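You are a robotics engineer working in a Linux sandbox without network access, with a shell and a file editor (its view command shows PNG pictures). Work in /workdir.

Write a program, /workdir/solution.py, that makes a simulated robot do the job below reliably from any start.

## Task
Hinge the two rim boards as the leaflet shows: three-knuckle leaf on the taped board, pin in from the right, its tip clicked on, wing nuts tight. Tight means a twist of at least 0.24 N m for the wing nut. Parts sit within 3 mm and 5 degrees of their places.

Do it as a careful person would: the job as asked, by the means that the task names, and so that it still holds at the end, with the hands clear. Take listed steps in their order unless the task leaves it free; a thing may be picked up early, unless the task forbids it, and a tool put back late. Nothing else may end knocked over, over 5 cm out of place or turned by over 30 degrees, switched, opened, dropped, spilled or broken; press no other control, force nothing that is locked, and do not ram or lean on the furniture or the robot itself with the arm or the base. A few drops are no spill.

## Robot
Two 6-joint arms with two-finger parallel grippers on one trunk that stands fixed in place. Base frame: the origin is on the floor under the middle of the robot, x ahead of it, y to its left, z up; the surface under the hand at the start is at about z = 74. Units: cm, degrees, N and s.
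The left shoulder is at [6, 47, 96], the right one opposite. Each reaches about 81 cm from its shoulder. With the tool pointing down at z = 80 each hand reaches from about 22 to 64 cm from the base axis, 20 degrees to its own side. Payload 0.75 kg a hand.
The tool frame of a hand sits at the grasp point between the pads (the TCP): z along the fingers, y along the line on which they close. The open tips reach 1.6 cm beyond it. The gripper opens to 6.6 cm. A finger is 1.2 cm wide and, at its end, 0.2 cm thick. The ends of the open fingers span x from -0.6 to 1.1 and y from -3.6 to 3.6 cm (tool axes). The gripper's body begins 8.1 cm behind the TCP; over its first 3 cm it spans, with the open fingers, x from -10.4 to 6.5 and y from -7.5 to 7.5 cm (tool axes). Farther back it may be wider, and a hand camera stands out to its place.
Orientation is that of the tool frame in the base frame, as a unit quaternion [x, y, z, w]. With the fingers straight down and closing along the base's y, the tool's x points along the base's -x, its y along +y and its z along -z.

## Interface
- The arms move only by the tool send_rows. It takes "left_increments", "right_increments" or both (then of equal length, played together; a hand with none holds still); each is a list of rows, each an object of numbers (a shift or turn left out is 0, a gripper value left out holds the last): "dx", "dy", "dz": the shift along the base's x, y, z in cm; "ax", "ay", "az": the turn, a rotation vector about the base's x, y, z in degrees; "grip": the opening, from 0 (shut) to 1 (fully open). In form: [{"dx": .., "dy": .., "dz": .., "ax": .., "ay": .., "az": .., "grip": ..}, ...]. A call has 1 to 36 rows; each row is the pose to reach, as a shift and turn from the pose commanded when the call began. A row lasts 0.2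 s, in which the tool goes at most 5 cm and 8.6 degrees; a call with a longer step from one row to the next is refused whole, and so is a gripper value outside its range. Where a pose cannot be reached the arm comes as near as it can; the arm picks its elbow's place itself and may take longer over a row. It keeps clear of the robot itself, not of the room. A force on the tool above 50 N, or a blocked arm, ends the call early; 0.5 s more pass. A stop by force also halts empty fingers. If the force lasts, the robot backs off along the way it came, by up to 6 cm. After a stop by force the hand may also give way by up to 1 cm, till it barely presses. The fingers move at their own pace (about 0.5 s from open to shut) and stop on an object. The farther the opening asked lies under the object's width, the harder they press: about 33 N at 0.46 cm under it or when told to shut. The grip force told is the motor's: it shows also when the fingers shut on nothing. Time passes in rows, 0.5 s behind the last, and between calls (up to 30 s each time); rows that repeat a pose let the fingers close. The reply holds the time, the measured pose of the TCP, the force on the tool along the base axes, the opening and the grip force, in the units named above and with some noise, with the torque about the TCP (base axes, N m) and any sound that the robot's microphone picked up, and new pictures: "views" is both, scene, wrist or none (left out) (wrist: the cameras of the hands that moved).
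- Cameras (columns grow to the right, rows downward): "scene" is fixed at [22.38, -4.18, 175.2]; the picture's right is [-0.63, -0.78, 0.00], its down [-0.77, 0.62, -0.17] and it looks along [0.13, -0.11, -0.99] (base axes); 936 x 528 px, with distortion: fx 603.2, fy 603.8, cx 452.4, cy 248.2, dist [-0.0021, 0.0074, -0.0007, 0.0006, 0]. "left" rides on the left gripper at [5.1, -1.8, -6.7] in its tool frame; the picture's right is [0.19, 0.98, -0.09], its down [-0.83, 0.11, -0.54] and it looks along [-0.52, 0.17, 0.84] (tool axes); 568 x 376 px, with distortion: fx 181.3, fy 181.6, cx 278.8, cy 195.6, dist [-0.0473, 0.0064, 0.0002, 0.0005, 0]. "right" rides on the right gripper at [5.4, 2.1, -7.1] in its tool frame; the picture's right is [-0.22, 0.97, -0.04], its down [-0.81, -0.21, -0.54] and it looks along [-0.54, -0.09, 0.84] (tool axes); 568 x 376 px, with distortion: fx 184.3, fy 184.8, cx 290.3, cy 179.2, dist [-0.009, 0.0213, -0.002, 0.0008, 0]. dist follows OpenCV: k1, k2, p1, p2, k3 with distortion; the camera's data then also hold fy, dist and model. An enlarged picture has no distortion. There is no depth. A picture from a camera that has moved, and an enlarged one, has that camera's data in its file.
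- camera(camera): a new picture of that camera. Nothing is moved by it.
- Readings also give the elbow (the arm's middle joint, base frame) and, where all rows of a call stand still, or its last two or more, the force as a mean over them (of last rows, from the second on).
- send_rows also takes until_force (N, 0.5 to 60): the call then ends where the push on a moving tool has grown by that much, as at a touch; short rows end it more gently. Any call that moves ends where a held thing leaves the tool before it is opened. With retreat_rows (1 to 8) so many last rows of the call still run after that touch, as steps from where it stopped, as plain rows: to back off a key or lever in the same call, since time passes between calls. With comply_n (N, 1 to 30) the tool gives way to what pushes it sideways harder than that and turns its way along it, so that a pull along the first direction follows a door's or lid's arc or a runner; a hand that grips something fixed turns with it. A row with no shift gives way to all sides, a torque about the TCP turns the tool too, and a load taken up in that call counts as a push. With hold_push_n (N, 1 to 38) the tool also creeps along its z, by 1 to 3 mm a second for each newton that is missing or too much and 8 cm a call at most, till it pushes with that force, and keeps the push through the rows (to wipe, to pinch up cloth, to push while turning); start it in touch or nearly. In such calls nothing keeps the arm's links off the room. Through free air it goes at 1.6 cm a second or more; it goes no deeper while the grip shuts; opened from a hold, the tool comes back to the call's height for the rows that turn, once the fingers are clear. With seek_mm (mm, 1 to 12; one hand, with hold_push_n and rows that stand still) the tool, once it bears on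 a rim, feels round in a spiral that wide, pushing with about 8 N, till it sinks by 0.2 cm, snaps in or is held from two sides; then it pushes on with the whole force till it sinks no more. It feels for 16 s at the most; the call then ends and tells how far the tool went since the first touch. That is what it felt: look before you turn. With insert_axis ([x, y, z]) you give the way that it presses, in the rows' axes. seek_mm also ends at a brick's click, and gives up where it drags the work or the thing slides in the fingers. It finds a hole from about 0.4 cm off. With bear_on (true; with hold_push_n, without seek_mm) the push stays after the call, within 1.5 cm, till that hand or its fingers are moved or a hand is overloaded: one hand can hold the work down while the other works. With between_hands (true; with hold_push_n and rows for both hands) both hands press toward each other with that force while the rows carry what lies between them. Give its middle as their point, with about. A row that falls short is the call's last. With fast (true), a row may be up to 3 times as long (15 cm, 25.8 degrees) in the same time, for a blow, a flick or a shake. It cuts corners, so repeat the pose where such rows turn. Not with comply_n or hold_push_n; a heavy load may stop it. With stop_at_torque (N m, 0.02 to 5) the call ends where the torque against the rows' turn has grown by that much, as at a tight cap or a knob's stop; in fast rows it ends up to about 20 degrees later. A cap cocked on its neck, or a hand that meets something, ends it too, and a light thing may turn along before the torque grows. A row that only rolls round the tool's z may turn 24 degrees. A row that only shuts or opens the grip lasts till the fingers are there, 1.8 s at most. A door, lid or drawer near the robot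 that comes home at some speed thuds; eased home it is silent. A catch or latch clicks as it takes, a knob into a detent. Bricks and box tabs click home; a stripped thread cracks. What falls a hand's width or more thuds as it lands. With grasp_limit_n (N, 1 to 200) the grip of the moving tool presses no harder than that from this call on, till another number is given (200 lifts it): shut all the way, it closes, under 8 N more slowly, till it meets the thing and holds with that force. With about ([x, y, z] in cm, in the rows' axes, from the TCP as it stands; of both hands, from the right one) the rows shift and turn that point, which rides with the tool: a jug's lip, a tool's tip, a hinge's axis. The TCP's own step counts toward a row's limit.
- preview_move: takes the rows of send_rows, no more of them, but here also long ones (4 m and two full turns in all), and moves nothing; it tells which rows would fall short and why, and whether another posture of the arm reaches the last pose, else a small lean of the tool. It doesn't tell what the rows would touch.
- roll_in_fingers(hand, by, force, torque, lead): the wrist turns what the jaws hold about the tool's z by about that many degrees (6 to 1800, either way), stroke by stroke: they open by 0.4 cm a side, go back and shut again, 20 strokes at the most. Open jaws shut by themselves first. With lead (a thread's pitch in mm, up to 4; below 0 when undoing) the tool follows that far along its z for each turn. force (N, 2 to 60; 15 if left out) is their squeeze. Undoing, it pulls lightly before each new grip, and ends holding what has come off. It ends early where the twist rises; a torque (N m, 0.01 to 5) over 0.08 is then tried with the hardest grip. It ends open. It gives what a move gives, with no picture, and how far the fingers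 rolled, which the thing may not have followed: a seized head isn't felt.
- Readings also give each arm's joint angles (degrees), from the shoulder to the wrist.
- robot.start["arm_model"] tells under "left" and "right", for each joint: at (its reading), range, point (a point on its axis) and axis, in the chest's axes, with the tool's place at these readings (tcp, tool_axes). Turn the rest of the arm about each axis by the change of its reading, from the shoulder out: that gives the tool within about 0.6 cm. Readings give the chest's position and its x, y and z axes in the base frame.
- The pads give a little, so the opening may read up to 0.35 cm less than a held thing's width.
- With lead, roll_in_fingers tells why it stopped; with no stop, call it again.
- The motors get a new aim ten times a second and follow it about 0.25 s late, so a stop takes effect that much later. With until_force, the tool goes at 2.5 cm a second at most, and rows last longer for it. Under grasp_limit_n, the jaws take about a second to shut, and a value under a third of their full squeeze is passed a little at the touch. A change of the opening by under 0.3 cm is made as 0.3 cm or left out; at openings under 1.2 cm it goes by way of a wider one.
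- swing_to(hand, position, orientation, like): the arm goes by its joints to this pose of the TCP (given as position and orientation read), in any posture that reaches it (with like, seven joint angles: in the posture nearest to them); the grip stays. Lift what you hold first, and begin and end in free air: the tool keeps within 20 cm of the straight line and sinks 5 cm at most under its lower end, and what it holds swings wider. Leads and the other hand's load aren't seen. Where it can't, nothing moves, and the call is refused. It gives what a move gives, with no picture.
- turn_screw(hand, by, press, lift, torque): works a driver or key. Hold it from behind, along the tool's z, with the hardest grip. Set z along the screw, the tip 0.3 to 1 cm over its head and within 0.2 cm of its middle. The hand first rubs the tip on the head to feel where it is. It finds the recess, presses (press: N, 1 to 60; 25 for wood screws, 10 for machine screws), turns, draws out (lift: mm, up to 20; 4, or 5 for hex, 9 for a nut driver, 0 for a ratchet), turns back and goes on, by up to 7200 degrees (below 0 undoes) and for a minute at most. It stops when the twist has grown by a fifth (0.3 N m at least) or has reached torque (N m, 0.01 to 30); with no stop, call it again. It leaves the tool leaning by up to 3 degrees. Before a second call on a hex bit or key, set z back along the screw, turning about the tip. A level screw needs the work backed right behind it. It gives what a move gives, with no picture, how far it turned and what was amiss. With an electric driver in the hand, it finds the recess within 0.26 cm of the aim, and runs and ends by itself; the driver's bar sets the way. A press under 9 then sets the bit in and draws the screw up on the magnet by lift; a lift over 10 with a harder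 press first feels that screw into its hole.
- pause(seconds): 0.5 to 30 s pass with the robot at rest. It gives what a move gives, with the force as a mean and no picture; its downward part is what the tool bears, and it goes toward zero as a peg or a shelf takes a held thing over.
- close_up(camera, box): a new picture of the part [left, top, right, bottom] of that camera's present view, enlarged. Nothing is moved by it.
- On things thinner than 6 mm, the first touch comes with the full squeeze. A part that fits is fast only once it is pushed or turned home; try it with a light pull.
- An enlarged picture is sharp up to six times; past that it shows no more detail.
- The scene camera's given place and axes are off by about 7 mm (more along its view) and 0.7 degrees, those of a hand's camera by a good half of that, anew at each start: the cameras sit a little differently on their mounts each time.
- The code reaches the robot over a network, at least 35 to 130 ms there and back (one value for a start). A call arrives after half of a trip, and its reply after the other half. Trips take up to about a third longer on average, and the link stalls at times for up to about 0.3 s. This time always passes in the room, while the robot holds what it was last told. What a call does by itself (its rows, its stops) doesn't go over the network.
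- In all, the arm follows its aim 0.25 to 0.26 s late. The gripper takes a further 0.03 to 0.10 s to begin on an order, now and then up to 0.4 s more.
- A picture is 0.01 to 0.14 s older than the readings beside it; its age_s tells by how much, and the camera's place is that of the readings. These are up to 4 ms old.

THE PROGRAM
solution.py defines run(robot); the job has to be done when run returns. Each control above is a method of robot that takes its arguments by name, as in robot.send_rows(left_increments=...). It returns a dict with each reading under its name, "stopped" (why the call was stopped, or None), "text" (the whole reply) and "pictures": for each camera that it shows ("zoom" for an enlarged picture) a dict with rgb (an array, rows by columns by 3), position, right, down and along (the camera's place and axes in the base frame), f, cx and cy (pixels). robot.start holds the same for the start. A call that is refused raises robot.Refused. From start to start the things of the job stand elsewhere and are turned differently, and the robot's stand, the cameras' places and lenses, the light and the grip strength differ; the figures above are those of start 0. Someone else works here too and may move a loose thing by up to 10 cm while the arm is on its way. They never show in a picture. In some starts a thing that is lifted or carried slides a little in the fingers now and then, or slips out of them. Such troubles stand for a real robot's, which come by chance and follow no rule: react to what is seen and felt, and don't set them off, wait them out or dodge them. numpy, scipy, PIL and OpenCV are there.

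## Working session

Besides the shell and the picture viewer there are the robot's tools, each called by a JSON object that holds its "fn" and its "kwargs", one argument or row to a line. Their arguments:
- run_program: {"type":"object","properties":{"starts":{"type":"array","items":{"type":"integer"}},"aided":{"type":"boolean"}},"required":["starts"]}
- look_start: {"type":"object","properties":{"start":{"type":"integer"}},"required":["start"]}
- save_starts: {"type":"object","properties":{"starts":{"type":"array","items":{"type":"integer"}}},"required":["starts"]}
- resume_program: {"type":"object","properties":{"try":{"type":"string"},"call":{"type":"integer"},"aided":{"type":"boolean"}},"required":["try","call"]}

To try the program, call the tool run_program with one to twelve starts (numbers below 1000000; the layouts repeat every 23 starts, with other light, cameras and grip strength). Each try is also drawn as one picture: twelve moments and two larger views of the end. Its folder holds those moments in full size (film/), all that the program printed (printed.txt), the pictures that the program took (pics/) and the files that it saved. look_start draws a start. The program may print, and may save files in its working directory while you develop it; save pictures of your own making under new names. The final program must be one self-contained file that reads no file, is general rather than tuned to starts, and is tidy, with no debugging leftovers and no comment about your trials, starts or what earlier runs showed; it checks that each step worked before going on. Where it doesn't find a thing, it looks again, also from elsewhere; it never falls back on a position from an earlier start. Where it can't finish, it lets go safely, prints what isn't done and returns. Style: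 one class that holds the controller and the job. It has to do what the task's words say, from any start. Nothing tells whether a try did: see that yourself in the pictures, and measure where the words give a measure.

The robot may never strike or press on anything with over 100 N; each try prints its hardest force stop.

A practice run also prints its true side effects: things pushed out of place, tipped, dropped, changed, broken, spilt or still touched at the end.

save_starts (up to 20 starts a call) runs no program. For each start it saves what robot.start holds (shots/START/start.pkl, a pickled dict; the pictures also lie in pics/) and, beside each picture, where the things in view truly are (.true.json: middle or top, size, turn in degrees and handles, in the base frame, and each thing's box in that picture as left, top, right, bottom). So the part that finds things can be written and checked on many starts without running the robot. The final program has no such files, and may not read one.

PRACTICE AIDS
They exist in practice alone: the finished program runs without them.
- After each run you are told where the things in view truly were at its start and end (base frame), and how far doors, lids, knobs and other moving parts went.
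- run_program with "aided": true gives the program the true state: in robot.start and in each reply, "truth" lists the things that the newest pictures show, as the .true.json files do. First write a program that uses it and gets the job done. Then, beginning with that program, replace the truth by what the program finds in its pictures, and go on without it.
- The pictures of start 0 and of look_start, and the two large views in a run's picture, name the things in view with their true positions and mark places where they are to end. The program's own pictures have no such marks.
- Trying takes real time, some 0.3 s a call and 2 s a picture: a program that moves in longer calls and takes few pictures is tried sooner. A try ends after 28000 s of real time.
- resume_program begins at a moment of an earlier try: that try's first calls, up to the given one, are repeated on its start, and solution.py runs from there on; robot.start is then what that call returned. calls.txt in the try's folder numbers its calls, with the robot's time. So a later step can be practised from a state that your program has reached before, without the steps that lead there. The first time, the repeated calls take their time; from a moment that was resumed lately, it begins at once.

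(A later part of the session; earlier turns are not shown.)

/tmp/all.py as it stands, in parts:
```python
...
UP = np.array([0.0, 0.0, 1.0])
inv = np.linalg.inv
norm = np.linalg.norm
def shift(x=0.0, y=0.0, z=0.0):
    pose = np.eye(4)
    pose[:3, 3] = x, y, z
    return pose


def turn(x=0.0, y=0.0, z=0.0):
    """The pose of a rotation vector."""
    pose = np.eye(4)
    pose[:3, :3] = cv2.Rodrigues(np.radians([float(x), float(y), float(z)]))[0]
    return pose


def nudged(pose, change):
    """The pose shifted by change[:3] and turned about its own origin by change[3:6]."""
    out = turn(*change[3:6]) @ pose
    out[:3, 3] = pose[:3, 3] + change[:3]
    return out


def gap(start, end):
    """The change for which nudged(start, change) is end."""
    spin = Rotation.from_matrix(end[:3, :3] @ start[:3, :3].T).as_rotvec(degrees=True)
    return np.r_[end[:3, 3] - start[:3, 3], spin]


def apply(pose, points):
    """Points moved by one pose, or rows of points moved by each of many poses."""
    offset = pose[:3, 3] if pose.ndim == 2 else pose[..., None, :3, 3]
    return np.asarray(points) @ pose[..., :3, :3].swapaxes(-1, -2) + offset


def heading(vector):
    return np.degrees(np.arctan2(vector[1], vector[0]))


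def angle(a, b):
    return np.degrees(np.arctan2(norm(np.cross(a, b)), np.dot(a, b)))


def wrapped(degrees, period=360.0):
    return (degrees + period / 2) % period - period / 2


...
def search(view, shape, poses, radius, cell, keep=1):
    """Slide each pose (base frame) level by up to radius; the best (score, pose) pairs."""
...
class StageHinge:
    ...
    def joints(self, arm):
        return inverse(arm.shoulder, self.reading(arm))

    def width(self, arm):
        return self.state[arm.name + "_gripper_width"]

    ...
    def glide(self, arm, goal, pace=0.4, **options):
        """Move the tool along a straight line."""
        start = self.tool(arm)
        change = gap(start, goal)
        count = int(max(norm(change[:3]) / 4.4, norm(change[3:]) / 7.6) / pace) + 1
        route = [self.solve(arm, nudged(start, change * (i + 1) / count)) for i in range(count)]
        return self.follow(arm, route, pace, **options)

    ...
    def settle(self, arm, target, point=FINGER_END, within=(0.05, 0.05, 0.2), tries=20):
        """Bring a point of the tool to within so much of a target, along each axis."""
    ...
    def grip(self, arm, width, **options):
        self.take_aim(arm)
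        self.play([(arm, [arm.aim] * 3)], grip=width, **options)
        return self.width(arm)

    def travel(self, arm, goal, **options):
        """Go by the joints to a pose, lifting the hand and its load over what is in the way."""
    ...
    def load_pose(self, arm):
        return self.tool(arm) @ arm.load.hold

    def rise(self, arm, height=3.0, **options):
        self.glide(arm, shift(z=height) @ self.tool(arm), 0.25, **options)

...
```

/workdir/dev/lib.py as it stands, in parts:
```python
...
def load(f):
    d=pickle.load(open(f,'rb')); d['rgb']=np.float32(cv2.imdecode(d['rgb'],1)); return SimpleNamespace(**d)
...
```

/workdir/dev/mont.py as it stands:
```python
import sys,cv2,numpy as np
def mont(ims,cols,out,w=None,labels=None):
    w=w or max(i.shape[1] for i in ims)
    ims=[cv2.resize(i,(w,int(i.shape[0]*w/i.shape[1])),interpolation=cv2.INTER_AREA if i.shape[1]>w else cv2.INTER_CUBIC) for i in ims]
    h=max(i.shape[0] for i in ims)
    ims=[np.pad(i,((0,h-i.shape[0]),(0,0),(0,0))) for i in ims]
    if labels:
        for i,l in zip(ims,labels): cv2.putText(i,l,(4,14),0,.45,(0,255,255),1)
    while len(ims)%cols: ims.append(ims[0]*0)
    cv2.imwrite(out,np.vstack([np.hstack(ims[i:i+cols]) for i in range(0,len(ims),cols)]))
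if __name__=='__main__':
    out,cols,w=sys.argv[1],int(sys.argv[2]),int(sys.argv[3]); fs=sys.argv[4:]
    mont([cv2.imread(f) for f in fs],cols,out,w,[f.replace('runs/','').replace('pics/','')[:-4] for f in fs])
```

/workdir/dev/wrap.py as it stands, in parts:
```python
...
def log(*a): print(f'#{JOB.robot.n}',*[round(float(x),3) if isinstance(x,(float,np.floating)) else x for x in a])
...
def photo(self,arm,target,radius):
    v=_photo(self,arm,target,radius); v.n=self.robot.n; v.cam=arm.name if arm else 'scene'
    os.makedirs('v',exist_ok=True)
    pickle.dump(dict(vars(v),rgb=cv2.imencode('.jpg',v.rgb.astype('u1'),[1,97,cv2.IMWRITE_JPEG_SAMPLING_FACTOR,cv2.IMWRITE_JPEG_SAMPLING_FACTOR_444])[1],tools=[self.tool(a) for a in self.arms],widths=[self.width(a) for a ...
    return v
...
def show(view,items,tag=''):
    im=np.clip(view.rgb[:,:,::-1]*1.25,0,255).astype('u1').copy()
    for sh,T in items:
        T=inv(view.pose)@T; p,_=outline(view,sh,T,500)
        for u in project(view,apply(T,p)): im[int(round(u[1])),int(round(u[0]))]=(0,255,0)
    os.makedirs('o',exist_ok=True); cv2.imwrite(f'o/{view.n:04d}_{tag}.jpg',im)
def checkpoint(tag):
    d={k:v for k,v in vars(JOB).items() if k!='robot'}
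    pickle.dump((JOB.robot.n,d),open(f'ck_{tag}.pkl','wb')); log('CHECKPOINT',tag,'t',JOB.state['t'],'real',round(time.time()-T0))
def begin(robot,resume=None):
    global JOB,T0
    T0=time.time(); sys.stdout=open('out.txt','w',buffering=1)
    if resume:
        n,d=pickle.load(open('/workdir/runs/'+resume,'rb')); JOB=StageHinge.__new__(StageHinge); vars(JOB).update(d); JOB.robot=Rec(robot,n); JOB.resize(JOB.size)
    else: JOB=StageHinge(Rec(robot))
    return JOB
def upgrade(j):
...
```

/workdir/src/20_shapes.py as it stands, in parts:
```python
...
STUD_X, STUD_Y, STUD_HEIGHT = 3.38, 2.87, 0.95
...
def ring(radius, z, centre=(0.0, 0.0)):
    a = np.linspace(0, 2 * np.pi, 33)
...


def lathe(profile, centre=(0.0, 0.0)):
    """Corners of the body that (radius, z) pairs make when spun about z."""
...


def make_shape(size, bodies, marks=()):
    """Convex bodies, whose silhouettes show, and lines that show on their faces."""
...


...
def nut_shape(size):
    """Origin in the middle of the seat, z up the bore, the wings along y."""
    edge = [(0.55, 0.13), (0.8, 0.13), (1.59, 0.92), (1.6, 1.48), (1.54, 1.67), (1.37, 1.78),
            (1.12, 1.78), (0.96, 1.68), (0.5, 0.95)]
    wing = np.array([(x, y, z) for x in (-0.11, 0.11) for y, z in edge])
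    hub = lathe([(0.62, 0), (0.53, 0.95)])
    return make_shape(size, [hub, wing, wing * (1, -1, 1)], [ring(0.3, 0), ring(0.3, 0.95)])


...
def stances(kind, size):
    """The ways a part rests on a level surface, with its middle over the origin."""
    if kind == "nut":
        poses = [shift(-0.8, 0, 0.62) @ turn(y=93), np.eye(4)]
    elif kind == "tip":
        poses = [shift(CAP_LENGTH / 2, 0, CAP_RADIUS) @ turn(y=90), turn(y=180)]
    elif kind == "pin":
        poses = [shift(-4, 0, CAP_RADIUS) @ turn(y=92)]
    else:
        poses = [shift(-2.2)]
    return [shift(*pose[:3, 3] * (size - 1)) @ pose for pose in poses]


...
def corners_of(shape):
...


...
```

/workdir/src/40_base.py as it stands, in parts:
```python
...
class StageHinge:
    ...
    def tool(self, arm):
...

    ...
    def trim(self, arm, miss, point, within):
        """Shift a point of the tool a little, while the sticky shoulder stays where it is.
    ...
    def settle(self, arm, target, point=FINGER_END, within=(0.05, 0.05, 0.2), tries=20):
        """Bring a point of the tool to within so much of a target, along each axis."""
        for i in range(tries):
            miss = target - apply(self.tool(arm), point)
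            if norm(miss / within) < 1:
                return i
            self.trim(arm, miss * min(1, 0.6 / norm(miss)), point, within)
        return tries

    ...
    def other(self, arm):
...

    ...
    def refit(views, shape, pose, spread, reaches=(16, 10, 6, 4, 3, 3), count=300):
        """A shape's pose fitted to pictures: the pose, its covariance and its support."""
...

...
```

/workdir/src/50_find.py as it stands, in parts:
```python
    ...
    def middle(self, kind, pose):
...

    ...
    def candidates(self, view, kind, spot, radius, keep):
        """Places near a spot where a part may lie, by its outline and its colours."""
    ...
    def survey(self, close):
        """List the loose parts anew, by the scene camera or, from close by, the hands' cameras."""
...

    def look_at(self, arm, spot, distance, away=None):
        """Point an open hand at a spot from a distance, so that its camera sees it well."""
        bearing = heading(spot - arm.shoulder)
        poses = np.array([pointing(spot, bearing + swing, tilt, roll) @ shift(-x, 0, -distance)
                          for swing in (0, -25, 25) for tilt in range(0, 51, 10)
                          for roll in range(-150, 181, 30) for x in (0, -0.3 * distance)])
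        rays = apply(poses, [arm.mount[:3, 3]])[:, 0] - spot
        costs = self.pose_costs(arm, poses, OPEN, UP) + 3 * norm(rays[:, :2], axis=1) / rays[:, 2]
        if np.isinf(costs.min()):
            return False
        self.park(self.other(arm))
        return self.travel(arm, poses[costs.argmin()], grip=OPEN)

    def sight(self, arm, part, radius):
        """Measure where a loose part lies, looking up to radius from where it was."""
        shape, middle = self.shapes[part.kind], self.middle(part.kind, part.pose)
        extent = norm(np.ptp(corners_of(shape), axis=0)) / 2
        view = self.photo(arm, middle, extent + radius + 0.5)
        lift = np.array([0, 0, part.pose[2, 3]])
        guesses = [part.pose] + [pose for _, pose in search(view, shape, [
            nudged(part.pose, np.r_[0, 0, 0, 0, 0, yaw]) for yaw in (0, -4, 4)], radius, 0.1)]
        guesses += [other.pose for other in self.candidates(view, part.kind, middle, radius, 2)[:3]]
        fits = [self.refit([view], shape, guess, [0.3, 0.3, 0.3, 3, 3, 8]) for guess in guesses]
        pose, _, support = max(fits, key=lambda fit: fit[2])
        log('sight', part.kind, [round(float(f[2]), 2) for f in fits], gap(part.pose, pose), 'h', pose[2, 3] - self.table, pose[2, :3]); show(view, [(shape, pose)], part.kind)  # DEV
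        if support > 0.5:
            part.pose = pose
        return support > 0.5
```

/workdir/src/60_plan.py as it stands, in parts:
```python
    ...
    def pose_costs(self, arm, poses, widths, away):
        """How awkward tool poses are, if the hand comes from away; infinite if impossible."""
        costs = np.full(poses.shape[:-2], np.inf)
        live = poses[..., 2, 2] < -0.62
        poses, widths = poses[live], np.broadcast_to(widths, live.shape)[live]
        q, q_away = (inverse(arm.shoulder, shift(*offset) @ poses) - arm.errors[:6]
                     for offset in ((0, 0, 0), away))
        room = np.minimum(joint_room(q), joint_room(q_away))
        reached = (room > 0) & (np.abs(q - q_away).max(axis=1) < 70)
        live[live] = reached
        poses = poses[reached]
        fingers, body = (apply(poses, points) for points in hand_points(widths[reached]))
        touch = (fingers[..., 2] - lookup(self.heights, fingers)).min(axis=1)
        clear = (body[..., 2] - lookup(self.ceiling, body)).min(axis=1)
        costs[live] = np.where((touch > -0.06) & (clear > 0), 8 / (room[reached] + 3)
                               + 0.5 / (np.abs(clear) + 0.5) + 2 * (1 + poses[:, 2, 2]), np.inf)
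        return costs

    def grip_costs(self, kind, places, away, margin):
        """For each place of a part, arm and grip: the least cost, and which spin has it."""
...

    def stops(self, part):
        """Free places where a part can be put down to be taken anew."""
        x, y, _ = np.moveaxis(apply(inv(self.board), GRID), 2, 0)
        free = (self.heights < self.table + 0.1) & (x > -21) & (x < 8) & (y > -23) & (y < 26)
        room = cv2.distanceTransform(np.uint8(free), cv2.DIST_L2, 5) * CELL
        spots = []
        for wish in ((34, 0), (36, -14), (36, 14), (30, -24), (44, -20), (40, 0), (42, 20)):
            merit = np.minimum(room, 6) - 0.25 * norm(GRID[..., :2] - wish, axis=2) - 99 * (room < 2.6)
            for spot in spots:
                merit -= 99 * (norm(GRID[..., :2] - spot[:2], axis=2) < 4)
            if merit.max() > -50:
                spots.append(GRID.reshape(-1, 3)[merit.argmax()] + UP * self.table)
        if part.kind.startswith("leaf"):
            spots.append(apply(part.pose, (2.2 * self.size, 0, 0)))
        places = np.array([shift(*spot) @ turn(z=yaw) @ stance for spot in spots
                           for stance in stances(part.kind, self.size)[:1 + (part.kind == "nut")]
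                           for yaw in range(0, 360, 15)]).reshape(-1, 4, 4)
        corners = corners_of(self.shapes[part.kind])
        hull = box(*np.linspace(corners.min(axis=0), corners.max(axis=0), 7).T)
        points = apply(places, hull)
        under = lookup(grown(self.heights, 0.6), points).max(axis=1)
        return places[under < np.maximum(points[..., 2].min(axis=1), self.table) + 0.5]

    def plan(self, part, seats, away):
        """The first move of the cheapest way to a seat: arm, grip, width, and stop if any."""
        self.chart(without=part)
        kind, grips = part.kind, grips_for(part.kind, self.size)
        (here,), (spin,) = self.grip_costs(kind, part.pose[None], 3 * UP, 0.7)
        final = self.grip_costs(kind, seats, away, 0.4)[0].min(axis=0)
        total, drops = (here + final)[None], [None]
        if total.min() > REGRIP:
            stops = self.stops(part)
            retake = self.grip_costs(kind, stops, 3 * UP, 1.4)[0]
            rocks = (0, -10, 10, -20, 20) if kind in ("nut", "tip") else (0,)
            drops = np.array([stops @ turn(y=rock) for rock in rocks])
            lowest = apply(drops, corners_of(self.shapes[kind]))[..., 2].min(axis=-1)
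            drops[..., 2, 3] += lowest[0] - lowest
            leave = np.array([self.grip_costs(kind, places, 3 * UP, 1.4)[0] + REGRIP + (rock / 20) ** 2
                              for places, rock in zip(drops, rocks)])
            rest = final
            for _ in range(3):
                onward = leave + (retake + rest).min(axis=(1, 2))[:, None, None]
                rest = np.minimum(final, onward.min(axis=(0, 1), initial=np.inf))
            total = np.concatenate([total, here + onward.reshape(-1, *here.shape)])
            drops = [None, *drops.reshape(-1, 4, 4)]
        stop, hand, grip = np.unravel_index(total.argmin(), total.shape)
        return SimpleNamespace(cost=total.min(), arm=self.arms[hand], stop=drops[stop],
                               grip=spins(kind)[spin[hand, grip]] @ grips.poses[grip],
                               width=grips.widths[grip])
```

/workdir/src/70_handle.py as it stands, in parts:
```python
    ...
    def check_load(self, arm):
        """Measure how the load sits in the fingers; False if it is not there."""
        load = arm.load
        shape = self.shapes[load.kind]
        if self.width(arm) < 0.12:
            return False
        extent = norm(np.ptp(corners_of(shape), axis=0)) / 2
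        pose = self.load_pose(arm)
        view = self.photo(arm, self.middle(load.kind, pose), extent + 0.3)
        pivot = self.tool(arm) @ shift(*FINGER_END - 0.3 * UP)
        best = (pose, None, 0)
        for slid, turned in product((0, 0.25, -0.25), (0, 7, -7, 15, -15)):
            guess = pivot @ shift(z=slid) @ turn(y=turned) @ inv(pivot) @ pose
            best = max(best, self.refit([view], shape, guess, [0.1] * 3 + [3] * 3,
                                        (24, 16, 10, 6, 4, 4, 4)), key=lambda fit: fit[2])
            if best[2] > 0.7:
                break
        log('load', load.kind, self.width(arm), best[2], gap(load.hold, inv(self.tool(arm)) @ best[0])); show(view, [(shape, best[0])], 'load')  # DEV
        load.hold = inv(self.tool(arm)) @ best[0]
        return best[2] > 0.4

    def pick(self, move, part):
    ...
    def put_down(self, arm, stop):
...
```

```bash
cd /workdir && cat dev/wrap.py dev/lib.py mk.sh o.sh last.sh dev/t7.py; tail -40 solution.py; ls runs | tail -12
```

```text
# ======== development wrapper
import pickle, sys, time, os, traceback, copy
np.set_printoptions(precision=2,suppress=True,linewidth=200)
class Rec:
    def __init__(s,robot,n=0):
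        s._r=robot; s.start=robot.start; s.Refused=robot.Refused; s.n=n; s.calls=[]
    def __getattr__(s,name):
        def f(**kw):
            try: o=getattr(s._r,name)(**kw)
            except s.Refused as e: print('  REFUSED',name,e); raise
            s.n+=1; s.calls.append((s.n,name,kw,{k:v for k,v in o.items() if k!='pictures'}))
            if o.get('truth'): s.truth=o['truth']
            ex=[l for l in o['text'].split('\n') if not l.startswith(('left_','right_','chest','t:','left joints','right joints','taken')) and 'times; it has' not in l and 'mean' not in l]
            if ex: print(f'  #{s.n}',ex)
            return o
        return f
def log(*a): print(f'#{JOB.robot.n}',*[round(float(x),3) if isinstance(x,(float,np.floating)) else x for x in a])
_photo=StageHinge.photo
def photo(self,arm,target,radius):
    v=_photo(self,arm,target,radius); v.n=self.robot.n; v.cam=arm.name if arm else 'scene'
    os.makedirs('v',exist_ok=True)
    pickle.dump(dict(vars(v),rgb=cv2.imencode('.jpg',v.rgb.astype('u1'),[1,97,cv2.IMWRITE_JPEG_SAMPLING_FACTOR,cv2.IMWRITE_JPEG_SAMPLING_FACTOR_444])[1],tools=[self.tool(a) for a in self.arms],widths=[self.width(a) for a in self.arms],board=self.board,size=self.size),open(f'v/{v.n:04d}.pkl','wb'))
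    return v
StageHinge.photo=photo
def show(view,items,tag=''):
    im=np.clip(view.rgb[:,:,::-1]*1.25,0,255).astype('u1').copy()
    for sh,T in items:
        T=inv(view.pose)@T; p,_=outline(view,sh,T,500)
        for u in project(view,apply(T,p)): im[int(round(u[1])),int(round(u[0]))]=(0,255,0)
    os.makedirs('o',exist_ok=True); cv2.imwrite(f'o/{view.n:04d}_{tag}.jpg',im)
def checkpoint(tag):
    d={k:v for k,v in vars(JOB).items() if k!='robot'}
    pickle.dump((JOB.robot.n,d),open(f'ck_{tag}.pkl','wb')); log('CHECKPOINT',tag,'t',JOB.state['t'],'real',round(time.time()-T0))
def begin(robot,resume=None):
    global JOB,T0
    T0=time.time(); sys.stdout=open('out.txt','w',buffering=1)
    if resume:
        n,d=pickle.load(open('/workdir/runs/'+resume,'rb')); JOB=StageHinge.__new__(StageHinge); vars(JOB).update(d); JOB.robot=Rec(robot,n); JOB.resize(JOB.size)
    else: JOB=StageHinge(Rec(robot))
    return JOB
def upgrade(j):
    j.table=j.board[2,3]-3.7*j.size; j.loose,j.fitted,j.ghosts=[],[],[]; j.bare=np.zeros(GRID.shape[:2],bool); j.heights=j.ceiling=np.full(GRID.shape[:2],85.0,np.float32)
import glob,pickle,sys,time
open('/tmp/all.py','w').write(''.join(open(_f).read() for _f in sorted(glob.glob('/workdir/src/*.py')))); exec(compile(open('/tmp/all.py').read(),'/tmp/all.py','exec'))
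from mont import mont
np.set_printoptions(precision=2,suppress=True,linewidth=200)
def draw(view,items,gain=1.3,n=500):
    im=np.clip(view.rgb[:,:,::-1]*gain,0,255).astype('u1').copy()
    for sh,T in items:
        p,_=outline(view,sh,T,n)
        for u in project(view,apply(T,p)): im[int(round(u[1])),int(round(u[0]))]=(0,255,0)
    return im
def zooms(run): 
    L=pickle.load(open(f'/workdir/runs/{run}/log.pkl','rb')); return L[0],[o for o in L if 'zoom' in o.get('pictures',{})]
def scale(s): return np.diag([s,s,s,1.])
def reading(o,h):
    T=np.eye(4); T[:3,3]=o[h+'_position']; T[:3,:3]=Rotation.from_quat(o[h+'_orientation']).as_matrix(); return T
def fit_shape(bodies,th0,sth,items,spread,reaches):
    """bodies(th)->(list of vertex arrays, marks); items (view, place(x), idx, count)"""
    n=len(th0); sp=np.r_[sth,spread]; x=np.zeros(len(sp))
    for reach in reaches:
        th=th0+x[:n]*sth; b,m=bodies(th); sh=make_shape(1,b,m); allv=lambda t:np.vstack(sum(map(list,bodies(t)),[]))
        Vx=allv(th); dV=np.array([(allv(th+1e-3*sth*e)-Vx)/1e-3 for e in np.eye(n)])
        E=[];k=0
        for bb in b:
            s=ConvexHull(bb).simplices+k; E+=[s[:,:2],s[:,1:],s[:,::2]]; k+=len(bb)
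        for mm in m: E.append(np.c_[np.arange(len(mm)-1),np.arange(1,len(mm))]+k); k+=len(mm)
        E=np.unique(np.sort(np.vstack(E)),axis=0); A=Vx[E[:,0]]; D=Vx[E[:,1]]-A
        Js,Os,Ss=[],[],[]
        for v,place,idx,count in items:
            xs=x[n:]*spread; T=place(xs); P,N=outline(v,sh,T,count)
            if len(P)<3: continue
            t=np.clip(((P[:,None]-A)*D).sum(2)/(D*D).sum(1),0,1); e=norm(P[:,None]-A-t[...,None]*D,axis=2).argmin(1); t=t[np.arange(len(P)),e][:,None]
            px=project(v,apply(T,P)); J=np.zeros((len(P),len(x)))
            for j in range(n): J[:,j]=((project(v,apply(T,P+1e-3*(dV[j][E[e,0]]*(1-t)+dV[j][E[e,1]]*t)))-px)*N).sum(1)/1e-3
            for j in idx:
                y=xs.copy(); y[j]+=1e-3*spread[j]; J[:,n+j]=((project(v,apply(place(y),P))-px)*N).sum(1)/1e-3
            o,s=edges_across(v,px,N,int(reach)+3); Js.append(J);Os.append(o);Ss.append(s)
        J,O,S=map(np.vstack,(Js,Os,Ss)); r=np.arange(len(J)); step=0*x
        for w in reach*np.array([.7,.5,.4,.33]):
            vo=S/(1+((O-(J@step)[:,None])/w)**2)**2; b=vo.argmax(1); W=vo[r,b]/(1+.3*reach)**2
            H=J.T@(W[:,None]*J)+np.eye(len(x)); step=np.linalg.solve(H,J.T@(W*O[r,b])-x)
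        x+=step
    return th0+x[:n]*sth,np.sqrt(np.diag(inv(H)))[:n]*sth,x[n:]*spread

def load(f):
    d=pickle.load(open(f,'rb')); d['rgb']=np.float32(cv2.imdecode(d['rgb'],1)); return SimpleNamespace(**d)
def truth(start):
    T={};N={'three':'leaf3','two-k':'leaf2','ball-':'pin','pin t':'tip','wing ':'nut'}
    for l in open('/workdir/dev/all.txt').read().split('-- ')[1+start%23].split('\n')[1:]:
        l=l.strip()
        if l[:5] in N: T.setdefault(N[l[:5]],[]).append(np.array(l.split('|')[0].split()[-3:],float))
    return T
def job(run,tag='cal'):
    n,d=pickle.load(open(f'/workdir/runs/{run}/ck_{tag}.pkl','rb')); j=StageHinge.__new__(StageHinge); vars(j).update(d); j.resize(j.size); return j
def log(*a): print(*a)
def show(*a): pass
#!/bin/bash
# development build: sources + wrapper + experiment read from stdin
cd /workdir; cat src/*.py dev/wrap.py - > solution.py; python3 -m py_compile solution.py
#!/bin/bash
# log of the latest run, and a montage of its overlays (last N)
cd /workdir; d=$(./last.sh | head -1); tr -s ' ' < $d/out.txt | cut -c1-260 | tail -${2:-40}; tail -5 $d/printed.txt | cut -c1-200; python3 dev/mont.py dev/a.jpg 4 360 $(ls $d/o/*.jpg | tail -${1:-8})
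#!/bin/bash
# directories of the latest run
cd /workdir; n=$(ls runs | sed 's/_.*//' | sort -n | tail -1); ls -d runs/${n}_*
from lib import *
for r in (0,1,8,11,12):
    j=job(f'020_start{r}'); j.table=j.board[2,3]-3.7*j.size; j.loose,j.fitted,j.ghosts=[],[],[]; j.bare=np.zeros(GRID.shape[:2],bool)
    V=[load(f) for f in sorted(glob.glob(f'../runs/020_start{r}/v/*.pkl'))[-8:]]; j.photo=lambda *a:V.pop(0)
    t=time.time(); j.survey(False); print(r,'survey',round(time.time()-t,1)); s=j.size
    for p in j.loose:
        B=j.board; away=3*UP; t=time.time()
        if p.kind=='leaf3': seats=[B@shift(z=.2)]
        if p.kind=='leaf2': seats=[B@shift(z=.6)@turn(z=180)]
        if p.kind=='pin': seats=[B@shift(0,-HINGE_END*s,AXIS_HEIGHT*s)@turn(x=-90)]; away=UP-11*B[:3,1]
        if p.kind=='tip': seats=[B@shift(0,HINGE_END*s,AXIS_HEIGHT*s)@turn(x=90)]; away=UP+3*B[:3,1]
        if p.kind=='nut': seats=[B@shift(STUD_X*s,STUD_Y*s,STUD_HEIGHT*s)@turn(z=y) for y in range(0,360,15)]
        m=j.plan(p,np.array(seats),away); T=p.pose@m.grip
        print(' ',p.kind,round(float(p.score),2),'err',round(min(norm(j.middle(p.kind,p.pose)[:2]-x[:2]) for x in truth(r)[p.kind]),1),'cost',round(m.cost,1),m.arm.name,'w',round(m.width,1),'tilt',round(angle(T[:3,2],-UP)),None if m.stop is None else (m.stop[:2,3].round(),round(angle(m.stop[:3,2],UP))),round(time.time()-t,1))
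            if ex: print(f'  #{s.n}',ex)
            return o
        return f
def log(*a): print(f'#{JOB.robot.n}',*[round(float(x),3) if isinstance(x,(float,np.floating)) else x for x in a])
_photo=StageHinge.photo
def photo(self,arm,target,radius):
    v=_photo(self,arm,target,radius); v.n=self.robot.n; v.cam=arm.name if arm else 'scene'
    os.makedirs('v',exist_ok=True)
    pickle.dump(dict(vars(v),rgb=cv2.imencode('.jpg',v.rgb.astype('u1'),[1,97,cv2.IMWRITE_JPEG_SAMPLING_FACTOR,cv2.IMWRITE_JPEG_SAMPLING_FACTOR_444])[1],tools=[self.tool(a) for a in self.arms],widths=[self.width(a) for a in self.arms],board=self.board,size=self.size),open(f'v/{v.n:04d}.pkl','wb'))
    return v
StageHinge.photo=photo
def show(view,items,tag=''):
    im=np.clip(view.rgb[:,:,::-1]*1.25,0,255).astype('u1').copy()
    for sh,T in items:
        T=inv(view.pose)@T; p,_=outline(view,sh,T,500)
        for u in project(view,apply(T,p)): im[int(round(u[1])),int(round(u[0]))]=(0,255,0)
    os.makedirs('o',exist_ok=True); cv2.imwrite(f'o/{view.n:04d}_{tag}.jpg',im)
def checkpoint(tag):
    d={k:v for k,v in vars(JOB).items() if k!='robot'}
    pickle.dump((JOB.robot.n,d),open(f'ck_{tag}.pkl','wb')); log('CHECKPOINT',tag,'t',JOB.state['t'],'real',round(time.time()-T0))
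def begin(robot,resume=None):
    global JOB,T0
    T0=time.time(); sys.stdout=open('out.txt','w',buffering=1)
    if resume:
        n,d=pickle.load(open('/workdir/runs/'+resume,'rb')); JOB=StageHinge.__new__(StageHinge); vars(JOB).update(d); JOB.robot=Rec(robot,n); JOB.resize(JOB.size)
    else: JOB=StageHinge(Rec(robot))
    return JOB
def upgrade(j):
    j.table=j.board[2,3]-3.7*j.size; j.loose,j.fitted,j.ghosts=[],[],[]; j.bare=np.zeros(GRID.shape[:2],bool); j.heights=j.ceiling=np.full(GRID.shape[:2],85.0,np.float32)
def run(robot):
    j=begin(robot,'020_start0/ck_cal.pkl'); upgrade(j); j.survey(False); a=j.right; s=j.size
    p=min([p for p in j.loose if p.kind=='nut'],key=lambda p:norm(p.pose[:2,3]-(38,-30.6)))
    seats=np.array([j.board@shift(-STUD_X*s,-STUD_Y*s,STUD_HEIGHT*s)@turn(z=y) for y in range(0,360,15)])
    for k in range(3):
        j.look_at(a,j.middle('nut',p.pose),8); j.sight(a,p,1.5)
        m=j.plan(p,seats,3*UP); log(m.cost,m.width,angle((p.pose@m.grip)[:3,2],-UP),m.stop is None)
        if not j.pick(m,p): return
        if m.stop is None: break
        j.put_down(a,m.stop); p=j.loose[0]; checkpoint('down')
    checkpoint('held')
015_start2
016_start2
017_start2
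018_start2
019_start2
020_start0
020_start1
020_start11
020_start12
020_start3
020_start8
021_start0
```

View /workdir/start0/pics/000_scene.png

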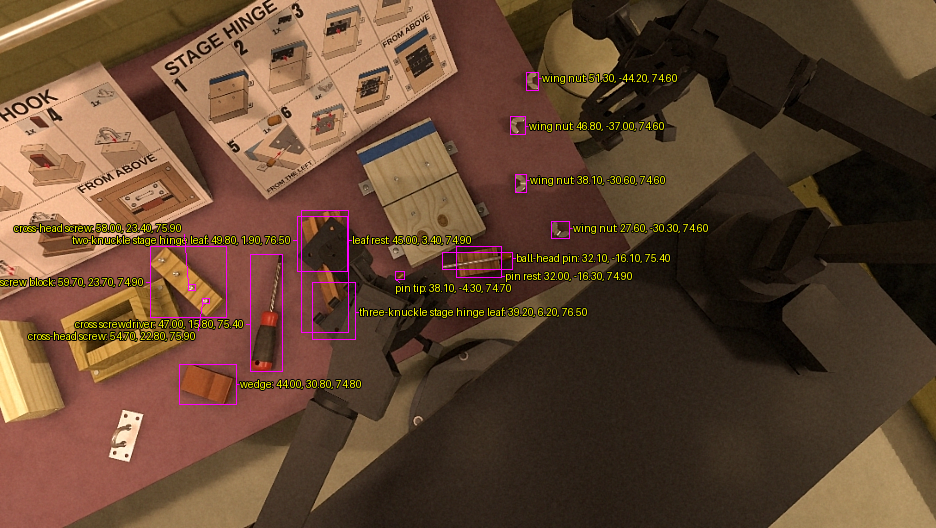

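```bash
cd /workdir && cat runs/021_start0/out.txt | cut -c1-200; ls runs/021_start0; tail -30 runs/021_start0/printed.txt | cut -c1-250
```

```text
#88 sight nut [0.89, 0.89, 0.89, 0.39, 0.27] [ 0.02  0.05  0.    1.75 -1.83  3.78] h 0.616 [-1.   -0.   -0.01]
#88 7.509 3.175 0.553 False
#90 sight nut [0.79, 0.79, 0.8, 0.29, 0.23] [ 0.04  0.01  0.01  2.06 -0.98  0.31] h 0.629 [-1.    0.    0.03]
#96 at grip [ 0.    0.06 -0.03  0.22 -0.41 -0.17]
#99 load nut 3.09 0.781 [ 0.06  0.   -0.02 -0.57 -1.38 -0.6 ]
#102 at drop [ 0.16  0.11  0.11  0.08 -0.34  0.2 ]
#105 CHECKPOINT down t 216.8 real 48
#107 sight nut [0.85, 0.84, 0.85, 0.3, 0.28] [ 0.03 -0.2  -0.41 -0.    2.4  -1.96] h 0.309 [-1.    0.01 -0.02]
#107 7.745 3.175 1.112 False
#109 sight nut [0.71, 0.7, 0.71, 0.31, 0.31] [-0.05  0.13  0.06  0.77 -1.14  2.83] h 0.365 [-1.   -0.01 -0.03]
#115 at grip [ 0.08  0.04  0.02  0.05 -0.11  0.13]
#118 load nut 3.03 0.71 [ 0.04  0.   -0.05 -0.46 -0.33 -1.14]
#122 at drop [ 0.01 -0.05 -0.04 -0.08 -0.07 -0.  ]
#125 CHECKPOINT down t 257.6 real 72
#128 sight nut [0.7, 0.7, 0.7, 0.31, 0.35] [ 0.13  0.03 -0.05 -0.31 -1.25 -4.75] h 0.53 [-1.    0.02 -0.06]
#128 2.879 3.175 43.392 True
#130 sight nut [0.43, 0.45, 0.39, 0.35, 0.28] [ 0.01  0.02  0.07  2.09  2.78 -0.02] h 0.603 [-1.   -0.04 -0.06]
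calls.txt
ck_down.pkl
film
film.png
o
out.txt
pics
printed.txt
solution.py
v
```

```bash
cd /workdir && python3 - <<'E'
import re
def sub(f,a,b,n=1):
    s=open(f).read(); assert a in s,(f,a); open(f,'w').write(s.replace(a,b,n))
f='src/20_shapes.py'
sub(f,'''    edge = [(0.55, 0.13), (0.8, 0.13), (1.59, 0.92), (1.6, 1.48), (1.54, 1.67), (1.37, 1.78),
            (1.12, 1.78), (0.96, 1.68), (0.5, 0.95)]
    wing = np.array([(x, y, z) for x in (-0.11, 0.11) for y, z in edge])
    hub = lathe([(0.62, 0), (0.53, 0.95)])
    return make_shape(size, [hub, wing, wing * (1, -1, 1)], [ring(0.3, 0), ring(0.3, 0.95)])''','''    edge = [(0.5, 0.12), (0.79, 0.12), (1.57, 0.9), (1.59, 1.49), (1.54, 1.67), (1.375, 1.77),
            (1.12, 1.775), (0.95, 1.68), (0.5, 0.96)]
    wing = np.array([(x, y, z) for x in (-0.14, 0.14) for y, z in edge])
    hub = lathe([(0.635, 0), (0.54, 0.92)])
    return make_shape(size, [hub, wing, wing * (1, -1, 1)], [ring(0.33, 0), ring(0.33, 0.92)])''')
sub(f,"shift(-0.8, 0, 0.62) @ turn(y=93)","shift(-0.8, 0, 0.635) @ turn(y=90)")
f='src/40_base.py'
sub(f,'''        for i in range(tries):
            miss = target - apply(self.tool(arm), point)
            if norm(miss / within) < 1:
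                return i
            self.trim(arm, miss * min(1, 0.6 / norm(miss)), point, within)
        return tries''','''        for _ in range(tries):
            miss = target - apply(self.tool(arm), point)
            if norm(miss / within) < 1:
                return True
            self.trim(arm, miss * min(1, 0.6 / norm(miss)), point, within)
        return False''')
f='src/50_find.py'
sub(f,"def look_at(self, arm, spot, distance, away=None):","def look_at(self, arm, spot, distance):")
s=open(f).read(); i=s.index("        lift = np.array([0, 0, part.pose[2, 3]])")
s=s[:i]+'''        guesses = [part.pose] + [pose for _, pose in search(view, shape, [
            nudged(part.pose, np.r_[0, 0, 0, 0, 0, yaw]) for yaw in (0, -4, 4)], radius, 0.1)]
        guesses += [other.pose for other in self.candidates(view, part.kind, middle, radius, 2)[:3]]
        if part.kind == "nut":
            guesses = [guess @ turn(z=roll) for guess in guesses for roll in (0, -18, 18)]
        fits = [self.refit([view], shape, guess, [0.3, 0.3, 0.3, 3, 3, 8]) for guess in guesses]
        pose, _, support = max(fits, key=lambda fit: fit[2])
        log('sight', part.kind, [round(float(f[2]), 2) for f in fits], gap(part.pose, pose), 'h', pose[2, 3] - self.table, pose[2, :3]); show(view, [(shape, pose)], part.kind)  # DEV
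        if support > 0.5:
            part.pose = self.resting(part.kind, pose, view)
        return support > 0.5

    def resting(self, kind, pose, view):
        """A seen pose set down on the surface under it, along the line of sight."""
        if kind not in ("nut", "tip"):
            return pose
        lowest = apply(pose, corners_of(self.shapes[kind]))[:, 2].min()
        ray = pose[:3, 3] - view.pose[:3, 3]
        for level in (self.table, self.board[2, 3]):
            if abs(level - lowest) < 0.45:
                pose = shift(*0.7 * ray * (level - lowest) / ray[2]) @ pose
        if abs(pose[2, 2]) < 0.7:
            pose = pose @ turn(z=wrapped(heading(pose[2, :2]), 180))
        return pose
'''
open(f,'w').write(s)
f='src/60_plan.py'
sub(f,"poses[..., 2, 2] < -0.62","poses[..., 2, 2] < -0.3")
sub(f,'''        corners = corners_of(self.shapes[part.kind])
        hull''','''        if part.kind == "nut":
            places = np.vstack([places, [self.board @ shift(-8 * self.size, y) @ turn(z=yaw)
                                         for y in (-3, 3) for yaw in range(0, 360, 15)]])
        corners = corners_of(self.shapes[part.kind])
        hull''')
sub(f,'''        final = self.grip_costs(kind, seats, away, 0.4)[0].min(axis=0)
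''','''        final = self.grip_costs(kind, seats, away, 0.4)[0].min(axis=0)
        final = np.where(np.array([[suits(arm, grip) for grip in grips.poses] for arm in self.arms]),
                         final, np.inf)
''')
sub(f,"def plan(self, part, seats, away):","def plan(self, part, seats, away, suits):")
f='src/70_handle.py'
sub(f,'''        for slid, turned in product((0, 0.25, -0.25), (0, 7, -7, 15, -15)):
            guess = pivot @ shift(z=slid) @ turn(y=turned) @ inv(pivot) @ pose
''','''        rolls = (0, 18, -18) if load.kind == "nut" else (0,)
        for slid, turned, roll in product((0, 0.25, -0.25), (0, 7, -7, 15, -15), rolls):
            guess = pivot @ shift(z=slid) @ turn(y=turned) @ inv(pivot) @ pose @ turn(z=roll)
''')
E
cat > dev/ed.py <<'E'
def sub(f,a,b,n=1):
    f='/workdir/src/'+f; s=open(f).read(); assert a in s,(f,a); open(f,'w').write(s.replace(a,b,n))
def redef(f,name,text,ind='    '):
    import re
    f='/workdir/src/'+f; s=open(f).read(); m=re.search(r'^(%s@staticmethod\n)?%sdef %s\(.*?(?=^\n+(%s|)(def |@static|# ---)|\Z)'%(ind,ind,name,ind),s,re.S|re.M); assert m,name
    open(f,'w').write(s[:m.start()]+text.lstrip('\n')+s[m.end():])
E
./mk.sh <<'E'
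def run(robot):
    j=begin(robot,'020_start0/ck_cal.pkl'); upgrade(j); j.survey(False); a=j.right; s=j.size
    p=min([p for p in j.loose if p.kind=='nut'],key=lambda p:norm(p.pose[:2,3]-(38,-30.6)))
    seats=np.array([j.board@shift(-STUD_X*s,-STUD_Y*s,STUD_HEIGHT*s)@turn(z=y) for y in range(0,360,15)])
    for k in range(4):
        j.look_at(a,j.middle('nut',p.pose),8); j.sight(a,p,1.5)
        m=j.plan(p,seats,3*UP,lambda arm,g:arm is a and g[2,2]<-.99 and abs(g[0,3])<.1); log(m.cost,m.arm.name,m.width,angle((p.pose@m.grip)[:3,2],-UP),None if m.stop is None else (m.stop[:3,3],angle(m.stop[:3,2],UP),angle((m.stop@m.grip)[:3,2],-UP)))
        if not j.pick(m,p): return
        if m.stop is None: break
        j.put_down(m.arm,m.stop); p=j.loose[0]; checkpoint('down')
    checkpoint('held')
E
```

```text
(no output)
```

{"fn": "resume_program", "kwargs": {
  "try": "020_start0",
  "call": 78,
  "aided": true
}}

```text
start 0: the program ran to its end; ended at 253 s after 45 calls; force stops 0; side effects: hg nut is still touched; picture: runs/022_start0/film.png
truly, at the start (base frame, cm): three-knuckle stage hinge leaf middle [39.2, 6.2, 76.5], turned 98.0 degrees; two-knuckle stage hinge leaf middle [49.8, 1.9, 76.5], turned 103.0 degrees; ball-head pin middle [32.1, -16.1, 75.4], turned -29.0 degrees; pin tip middle [38.1, -4.3, 74.7], turned 93.0 degrees; wing nut middle [38.1, -30.6, 74.6], turned 141.0 degrees; wing nut middle [27.6, -30.3, 74.6], turned 11.0 degrees; wing nut middle [46.8, -37.0, 74.6], turned -66.0 degrees; wing nut middle [51.3, -44.2, 74.6], turned -33.0 degrees; pin rest middle [32.0, -16.3, 74.9], turned -119.0 degrees; leaf rest middle [45.0, 3.4, 74.9], turned -110.0 degrees; cross screwdriver middle [47.0, 15.8, 75.4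], turned -44.0 degrees; cross-head screw middle [54.7, 22.8, 75.9], turned -79.0 degrees; wedge middle [44.0, 30.8, 74.8], turned -55.0 degrees; cross-head screw middle [58.0, 23.4, 75.9], turned -79.0 degrees; screw block middle [59.7, 23.7, 74.9], turned -79.0 degrees
truly, at the end (base frame, cm): three-knuckle stage hinge leaf middle [39.2, 6.2, 76.5], turned 98.0 degrees; two-knuckle stage hinge leaf middle [49.8, 1.9, 76.5], turned 103.0 degrees; ball-head pin middle [32.1, -16.1, 75.4], turned -29.0 degrees; pin tip middle [38.1, -4.3, 74.7], turned 93.0 degrees; wing nut middle [38.8, -17.3, 81.6], turned -163.0 degrees; wing nut middle [27.6, -30.3, 74.6], turned 11.0 degrees; wing nut middle [46.8, -37.0, 74.6], turned -66.0 degrees; wing nut middle [51.3, -44.2, 74.6], turned -33.0 degrees; pin rest middle [32.0, -16.3, 74.9], turned -119.0 degrees; leaf rest middle [45.0, 3.4, 74.9], turned -110.0 degrees; leaflet middle [71.3, -15.5, 86.7], turned -93.0 degrees; eye hook middle [45.6, 45.9, 76.1], turned -51.0 degrees; cross screwdriver middle [47.0, 15.8, 75.4], turned -44.0 degrees; wedge middle [44.0, 30.8, 74.8], turned -55.0 degrees; hanger block middle [63.4, 51.5, 78.2], turned 167.0 degrees; cross-head screw middle [54.7, 22.8, 75.9], turned -79.0 degrees
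```

```bash
cd /workdir && ./o.sh
```

```text
#88 sight nut [0.94, 0.74, 0.83, 0.94, 0.74, 0.83, 0.94, 0.75, 0.83, 0.41, 0.41, 0.43, 0.29, 0.21, 0.22] [ 0.04 -0.07 0.03 0.34 0.04 3.95] h 0.66 [-1. 0. 0.]
#88 7.572 right 3.175 19.767 (array([ 38.77, -16.96, 77.63]), np.float64(9.999999999999998), np.float64(60.00000000000001))
#90 sight nut [0.8, 0.68, 0.62, 0.8, 0.73, 0.66, 0.8, 0.67, 0.57, 0.27, 0.17, 0.25, 0.24, 0.29, 0.21] [0.04 0.04 0.11 1.39 0.69 0.02] h 0.752 [-1. 0.02 0.02]
#95 at grip [ 0.01 0.03 0.06 -0.02 -0.06 0.18]
#98 load nut 3.09 0.762 [ 0.04 0.01 -0.01 -0.88 -0.11 -0.67]
#101 at drop [ 0.01 0. 0.05 -0.14 -0.4 0.04]
#104 CHECKPOINT down t 217.3 real 50
#107 sight nut [0.7, 0.33, 0.4, 0.7, 0.43, 0.41, 0.46, 0.4, 0.42, 0.33, 0.34, 0.37, 0.26, 0.25, 0.29] [-0.02 0.01 -0.05 7.92 2.76 -0.7 ] h 3.778 [-0.03 -0. 1. ]
#107 0.937 right 3.175 1.876 None
#110 sight nut [0.81, 0.49, 0.47, 0.81, 0.49, 0.47, 0.23, 0.22, 0.24, 0.25, 0.23, 0.3, 0.21, 0.2, 0.24] [ 0. -0.01 0.09 1.51 0.79 0.06] h 3.811 [-0. 0. 1.]
#120 at grip [ 0.05 0.05 0.02 0.33 -0.17 0.11]
#123 load nut 3.09 0.85 [ 0.06 0.01 0.02 -0.11 0.7 0.08]
#123 CHECKPOINT held t 253.0 real 68
```

```bash
cd /workdir && cat >> dev/wrap.py <<'E'
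def tr(name,near):
    c=[t for t in JOB.robot.truth if name in t['name']] if isinstance(JOB.robot.truth,list) else JOB.robot.truth
    return min(c,key=lambda t:norm(np.array(t['middle'])-near)) if c else None
def st(a,tag=''):
    j=JOB; T=inv(j.board)@j.tool(a); log(tag,'tool',T[:3,3],'load',apply(T,a.load.hold[:3,3]) if a.load else '','F',np.array(j.state[a.name+'_force']),np.array(j.state[a.name+'_torque']),'w',j.width(a))
E
python3 -c "
import json;d=json.load(open('/workdir/shots/0/pics/000_scene.true.json'));print(str(d)[:700])" ; ./mk.sh <<'E'
def run(robot):
    j=begin(robot,'022_start0/ck_held.pkl'); a=j.right; s=j.size
    top=apply(j.board,np.array([-STUD_X,-STUD_Y,STUD_HEIGHT])*s); log('s',s,np.array([-STUD_X,-STUD_Y,STUD_HEIGHT])*s,j.joints(a))
    def look(tag):
        v=j.photo(a,top,3); B,cov,sup=j.refit([v],j.shapes['board'],j.board,[.2,.2,.2,.3,.3,.3],count=1500); log(tag,'board',gap(j.board,B),sup, str(tr('nut',top))[:200])
        show(v,[(j.shapes['board'],B)]+([(j.shapes['nut'],j.load_pose(a))] if a.load else []),tag); st(a,tag)
    seat=shift(*top)@turn(z=heading(j.load_pose(a)[:,0]))
    goal=seat@inv(a.load.hold); pt=a.load.hold[:3,3]
    j.travel(a,shift(z=1.5)@goal); look('hi')
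    j.glide(a,shift(z=.4)@goal,.1); j.settle(a,top+.4*UP,pt,(.04,.04,.2)); look('over')
    j.glide(a,shift(z=-.2)@goal,.05); look('on')
    j.glide(a,shift(z=-.8)@goal,.05); look('press')
    checkpoint('on')
    j.grip(a,4.5); look('open')
    j.rise(a,2); look('up')
E
```

```text
{'time_s': 0.0, 'things': [{'name': 'three-knuckle stage hinge leaf', 'centre': [39.2, 6.2, 76.5], 'size': [8.8, 5.5, 1.5], 'yaw': 98.0, 'tilt': 0, 'foot_top_z': [75.8, 77.3], 'box': [312, 282, 355, 339]}, {'name': 'two-knuckle stage hinge leaf', 'centre': [49.8, 1.9, 76.5], 'size': [8.8, 5.5, 1.5], 'yaw': 103.0, 'tilt': 0, 'foot_top_z': [75.8, 77.3], 'box': [297, 216, 347, 271]}, {'name': 'ball-head pin', 'centre': [32.1, -16.1, 75.4], 'size': [1.5, 1.5, 11.6], 'yaw': -29.0, 'tilt': 90, 'foot_top_z': [74.5, 76.3], 'box': [442, 252, 512, 269]}, {'name': 'pin tip', 'centre': [38.1, -4.3, 74.7], 'size': [1.5, 1.5, 1.8], 'yaw': 93.0, 'tilt': 90, 'foot_top_z': [73.9, 75.4], 'box': [395, 271, 404
```

{"fn": "resume_program", "kwargs": {
  "try": "022_start0",
  "call": 123,
  "aided": true
}}

```text
start 0: the program crashed; ended at 255 s after 2 calls; force stops 0; side effects: hg nut is still touched; picture: runs/023_start0/film.png
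truly, at the start (base frame, cm): three-knuckle stage hinge leaf middle [39.2, 6.2, 76.5], turned 98.0 degrees; two-knuckle stage hinge leaf middle [49.8, 1.9, 76.5], turned 103.0 degrees; ball-head pin middle [32.1, -16.1, 75.4], turned -29.0 degrees; pin tip middle [38.1, -4.3, 74.7], turned 93.0 degrees; wing nut middle [38.1, -30.6, 74.6], turned 141.0 degrees; wing nut middle [27.6, -30.3, 74.6], turned 11.0 degrees; wing nut middle [46.8, -37.0, 74.6], turned -66.0 degrees; wing nut middle [51.3, -44.2, 74.6], turned -33.0 degrees; pin rest middle [32.0, -16.3, 74.9], turned -119.0 degrees; leaf rest middle [45.0, 3.4, 74.9], turned -110.0 degrees; cross screwdriver middle [47.0, 15.8, 75.4], turned -44.0 degrees; cross-head screw middle [54.7, 22.8, 75.9], turned -79.0 degrees; wedge middle [44.0, 30.8, 74.8], turned -55.0 degrees; cross-head screw middle [58.0, 23.4, 75.9], turned -79.0 degrees; screw block middle [59.7, 23.7, 74.9], turned -79.0 degrees
truly, at the end (base frame, cm): three-knuckle stage hinge leaf middle [39.2, 6.2, 76.5], turned 98.0 degrees; two-knuckle stage hinge leaf middle [49.8, 1.9, 76.5], turned 103.0 degrees; ball-head pin middle [32.1, -16.1, 75.4], turned -29.0 degrees; pin tip middle [38.1, -4.3, 74.7], turned 93.0 degrees; wing nut middle [43.2, -18.3, 80.9], turned -163.0 degrees; wing nut middle [27.6, -30.3, 74.6], turned 11.0 degrees; wing nut middle [46.8, -37.0, 74.6], turned -66.0 degrees; wing nut middle [51.3, -44.2, 74.6], turned -33.0 degrees; pin rest middle [32.0, -16.3, 74.9], turned -119.0 degrees; leaf rest middle [45.0, 3.4, 74.9], turned -110.0 degrees; leaflet middle [71.3, -15.5, 86.7], turned -93.0 degrees; eye hook middle [45.6, 45.9, 76.1], turned -51.0 degrees; cross screwdriver middle [47.0, 15.8,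 75.4], turned -44.0 degrees; wedge middle [44.0, 30.8, 74.8], turned -55.0 degrees; cross-head screw middle [54.7, 22.8, 75.9], turned -79.0 degrees; hanger block middle [63.4, 51.5, 78.2], turned 167.0 degrees
Traceback (most recent call last):
  File "solution.py", line 1287, in run
    j.travel(a,shift(z=1.5)@goal); look('hi')
                                   ~~~~^^^^^^
  File "solution.py", line 1283, in look
    v=j.photo(a,top,3); B,cov,sup=j.refit([v],j.shapes['board'],j.board,[.2,.2,.2,.3,.3,.3],count=1500); log(tag,'board',gap(j.board,B),sup, str(tr('nut',top))[:200])
                                                                                                                                                 ~~^^^^^^^^^^^
  File "solution.py", line 1276, in tr
    return min(c,key=lambda t:norm(np.array(t['middle'])-near)) if c else None
           ~~~^^^^^^^^^^^^^^^^^^^^^^^^^^^^^^^^^^^^^^^^^^^^^^^^^
  File "solution.py", line 1276, in <lambda>
    return min(c,key=lambda t:norm(np.array(t['middle'])-near)) if c else None
                                            ~^^^^^^^^^^
KeyError: 'middle'
```

```bash
cd /workdir && ./o.sh
```

```text
#123 s 0.992 [-3.35 -2.85 0.94] [ 42.78 28.46 94.55 -2.42 58.45 -65.56]
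           ~~~^^^^^^^^^^^^^^^^^^^^^^^^^^^^^^^^^^^^^^^^^^^^^^^^^
  File "solution.py", line 1276, in <lambda>
    return min(c,key=lambda t:norm(np.array(t['middle'])-near)) if c else None
                                            ~^^^^^^^^^^
KeyError: 'middle'ls: cannot access 'runs/023_start0/o/*.jpg': No such file or directory
Traceback (most recent call last):
  File "/workdir/dev/mont.py", line 13, in <module>
    mont([cv2.imread(f) for f in fs],cols,out,w,[f.replace('runs/','').replace('pics/','')[:-4] for f in fs])
    ~~~~^^^^^^^^^^^^^^^^^^^^^^^^^^^^^^^^^^^^^^^^^^^^^^^^^^^^^^^^^^^^^^^^^^^^^^^^^^^^^^^^^^^^^^^^^^^^^^^^^^^^^
  File "/workdir/dev/mont.py", line 5, in mont
    h=max(i.shape[0] for i in ims)
ValueError: max() iterable argument is empty
```

View /workdir/dev/a.jpg

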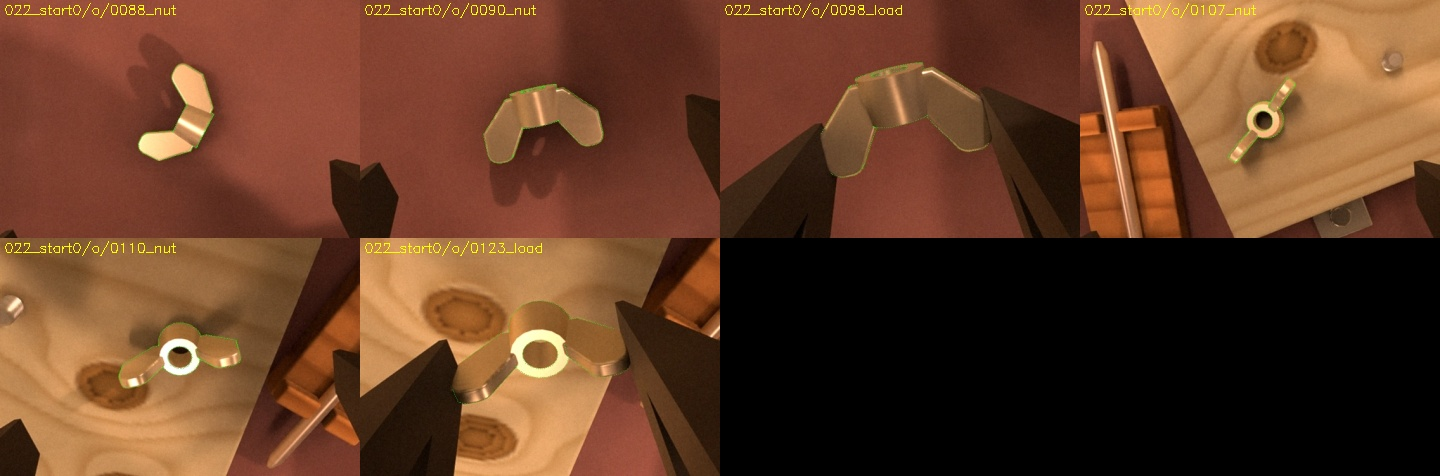

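```bash
cd /workdir && sed -i "s/    return min(c,key=lambda t:norm(np.array(t\['middle'\])-near)) if c else None/    t=min(c,key=lambda t:norm(np.array(t['centre'])-near)) if c else None\n    return t and (t['centre'],t['yaw'],t['tilt'],t['foot_top_z'])/" dev/wrap.py && cat > re.sh <<'E'
#!/bin/bash
# rebuild with the same experiment
cd /workdir; sed -n '/^def run(robot):/,$p' solution.py > /tmp/exp.py; ./mk.sh < /tmp/exp.py
E
chmod +x re.sh; ./re.sh
```

```text
(no output)
```

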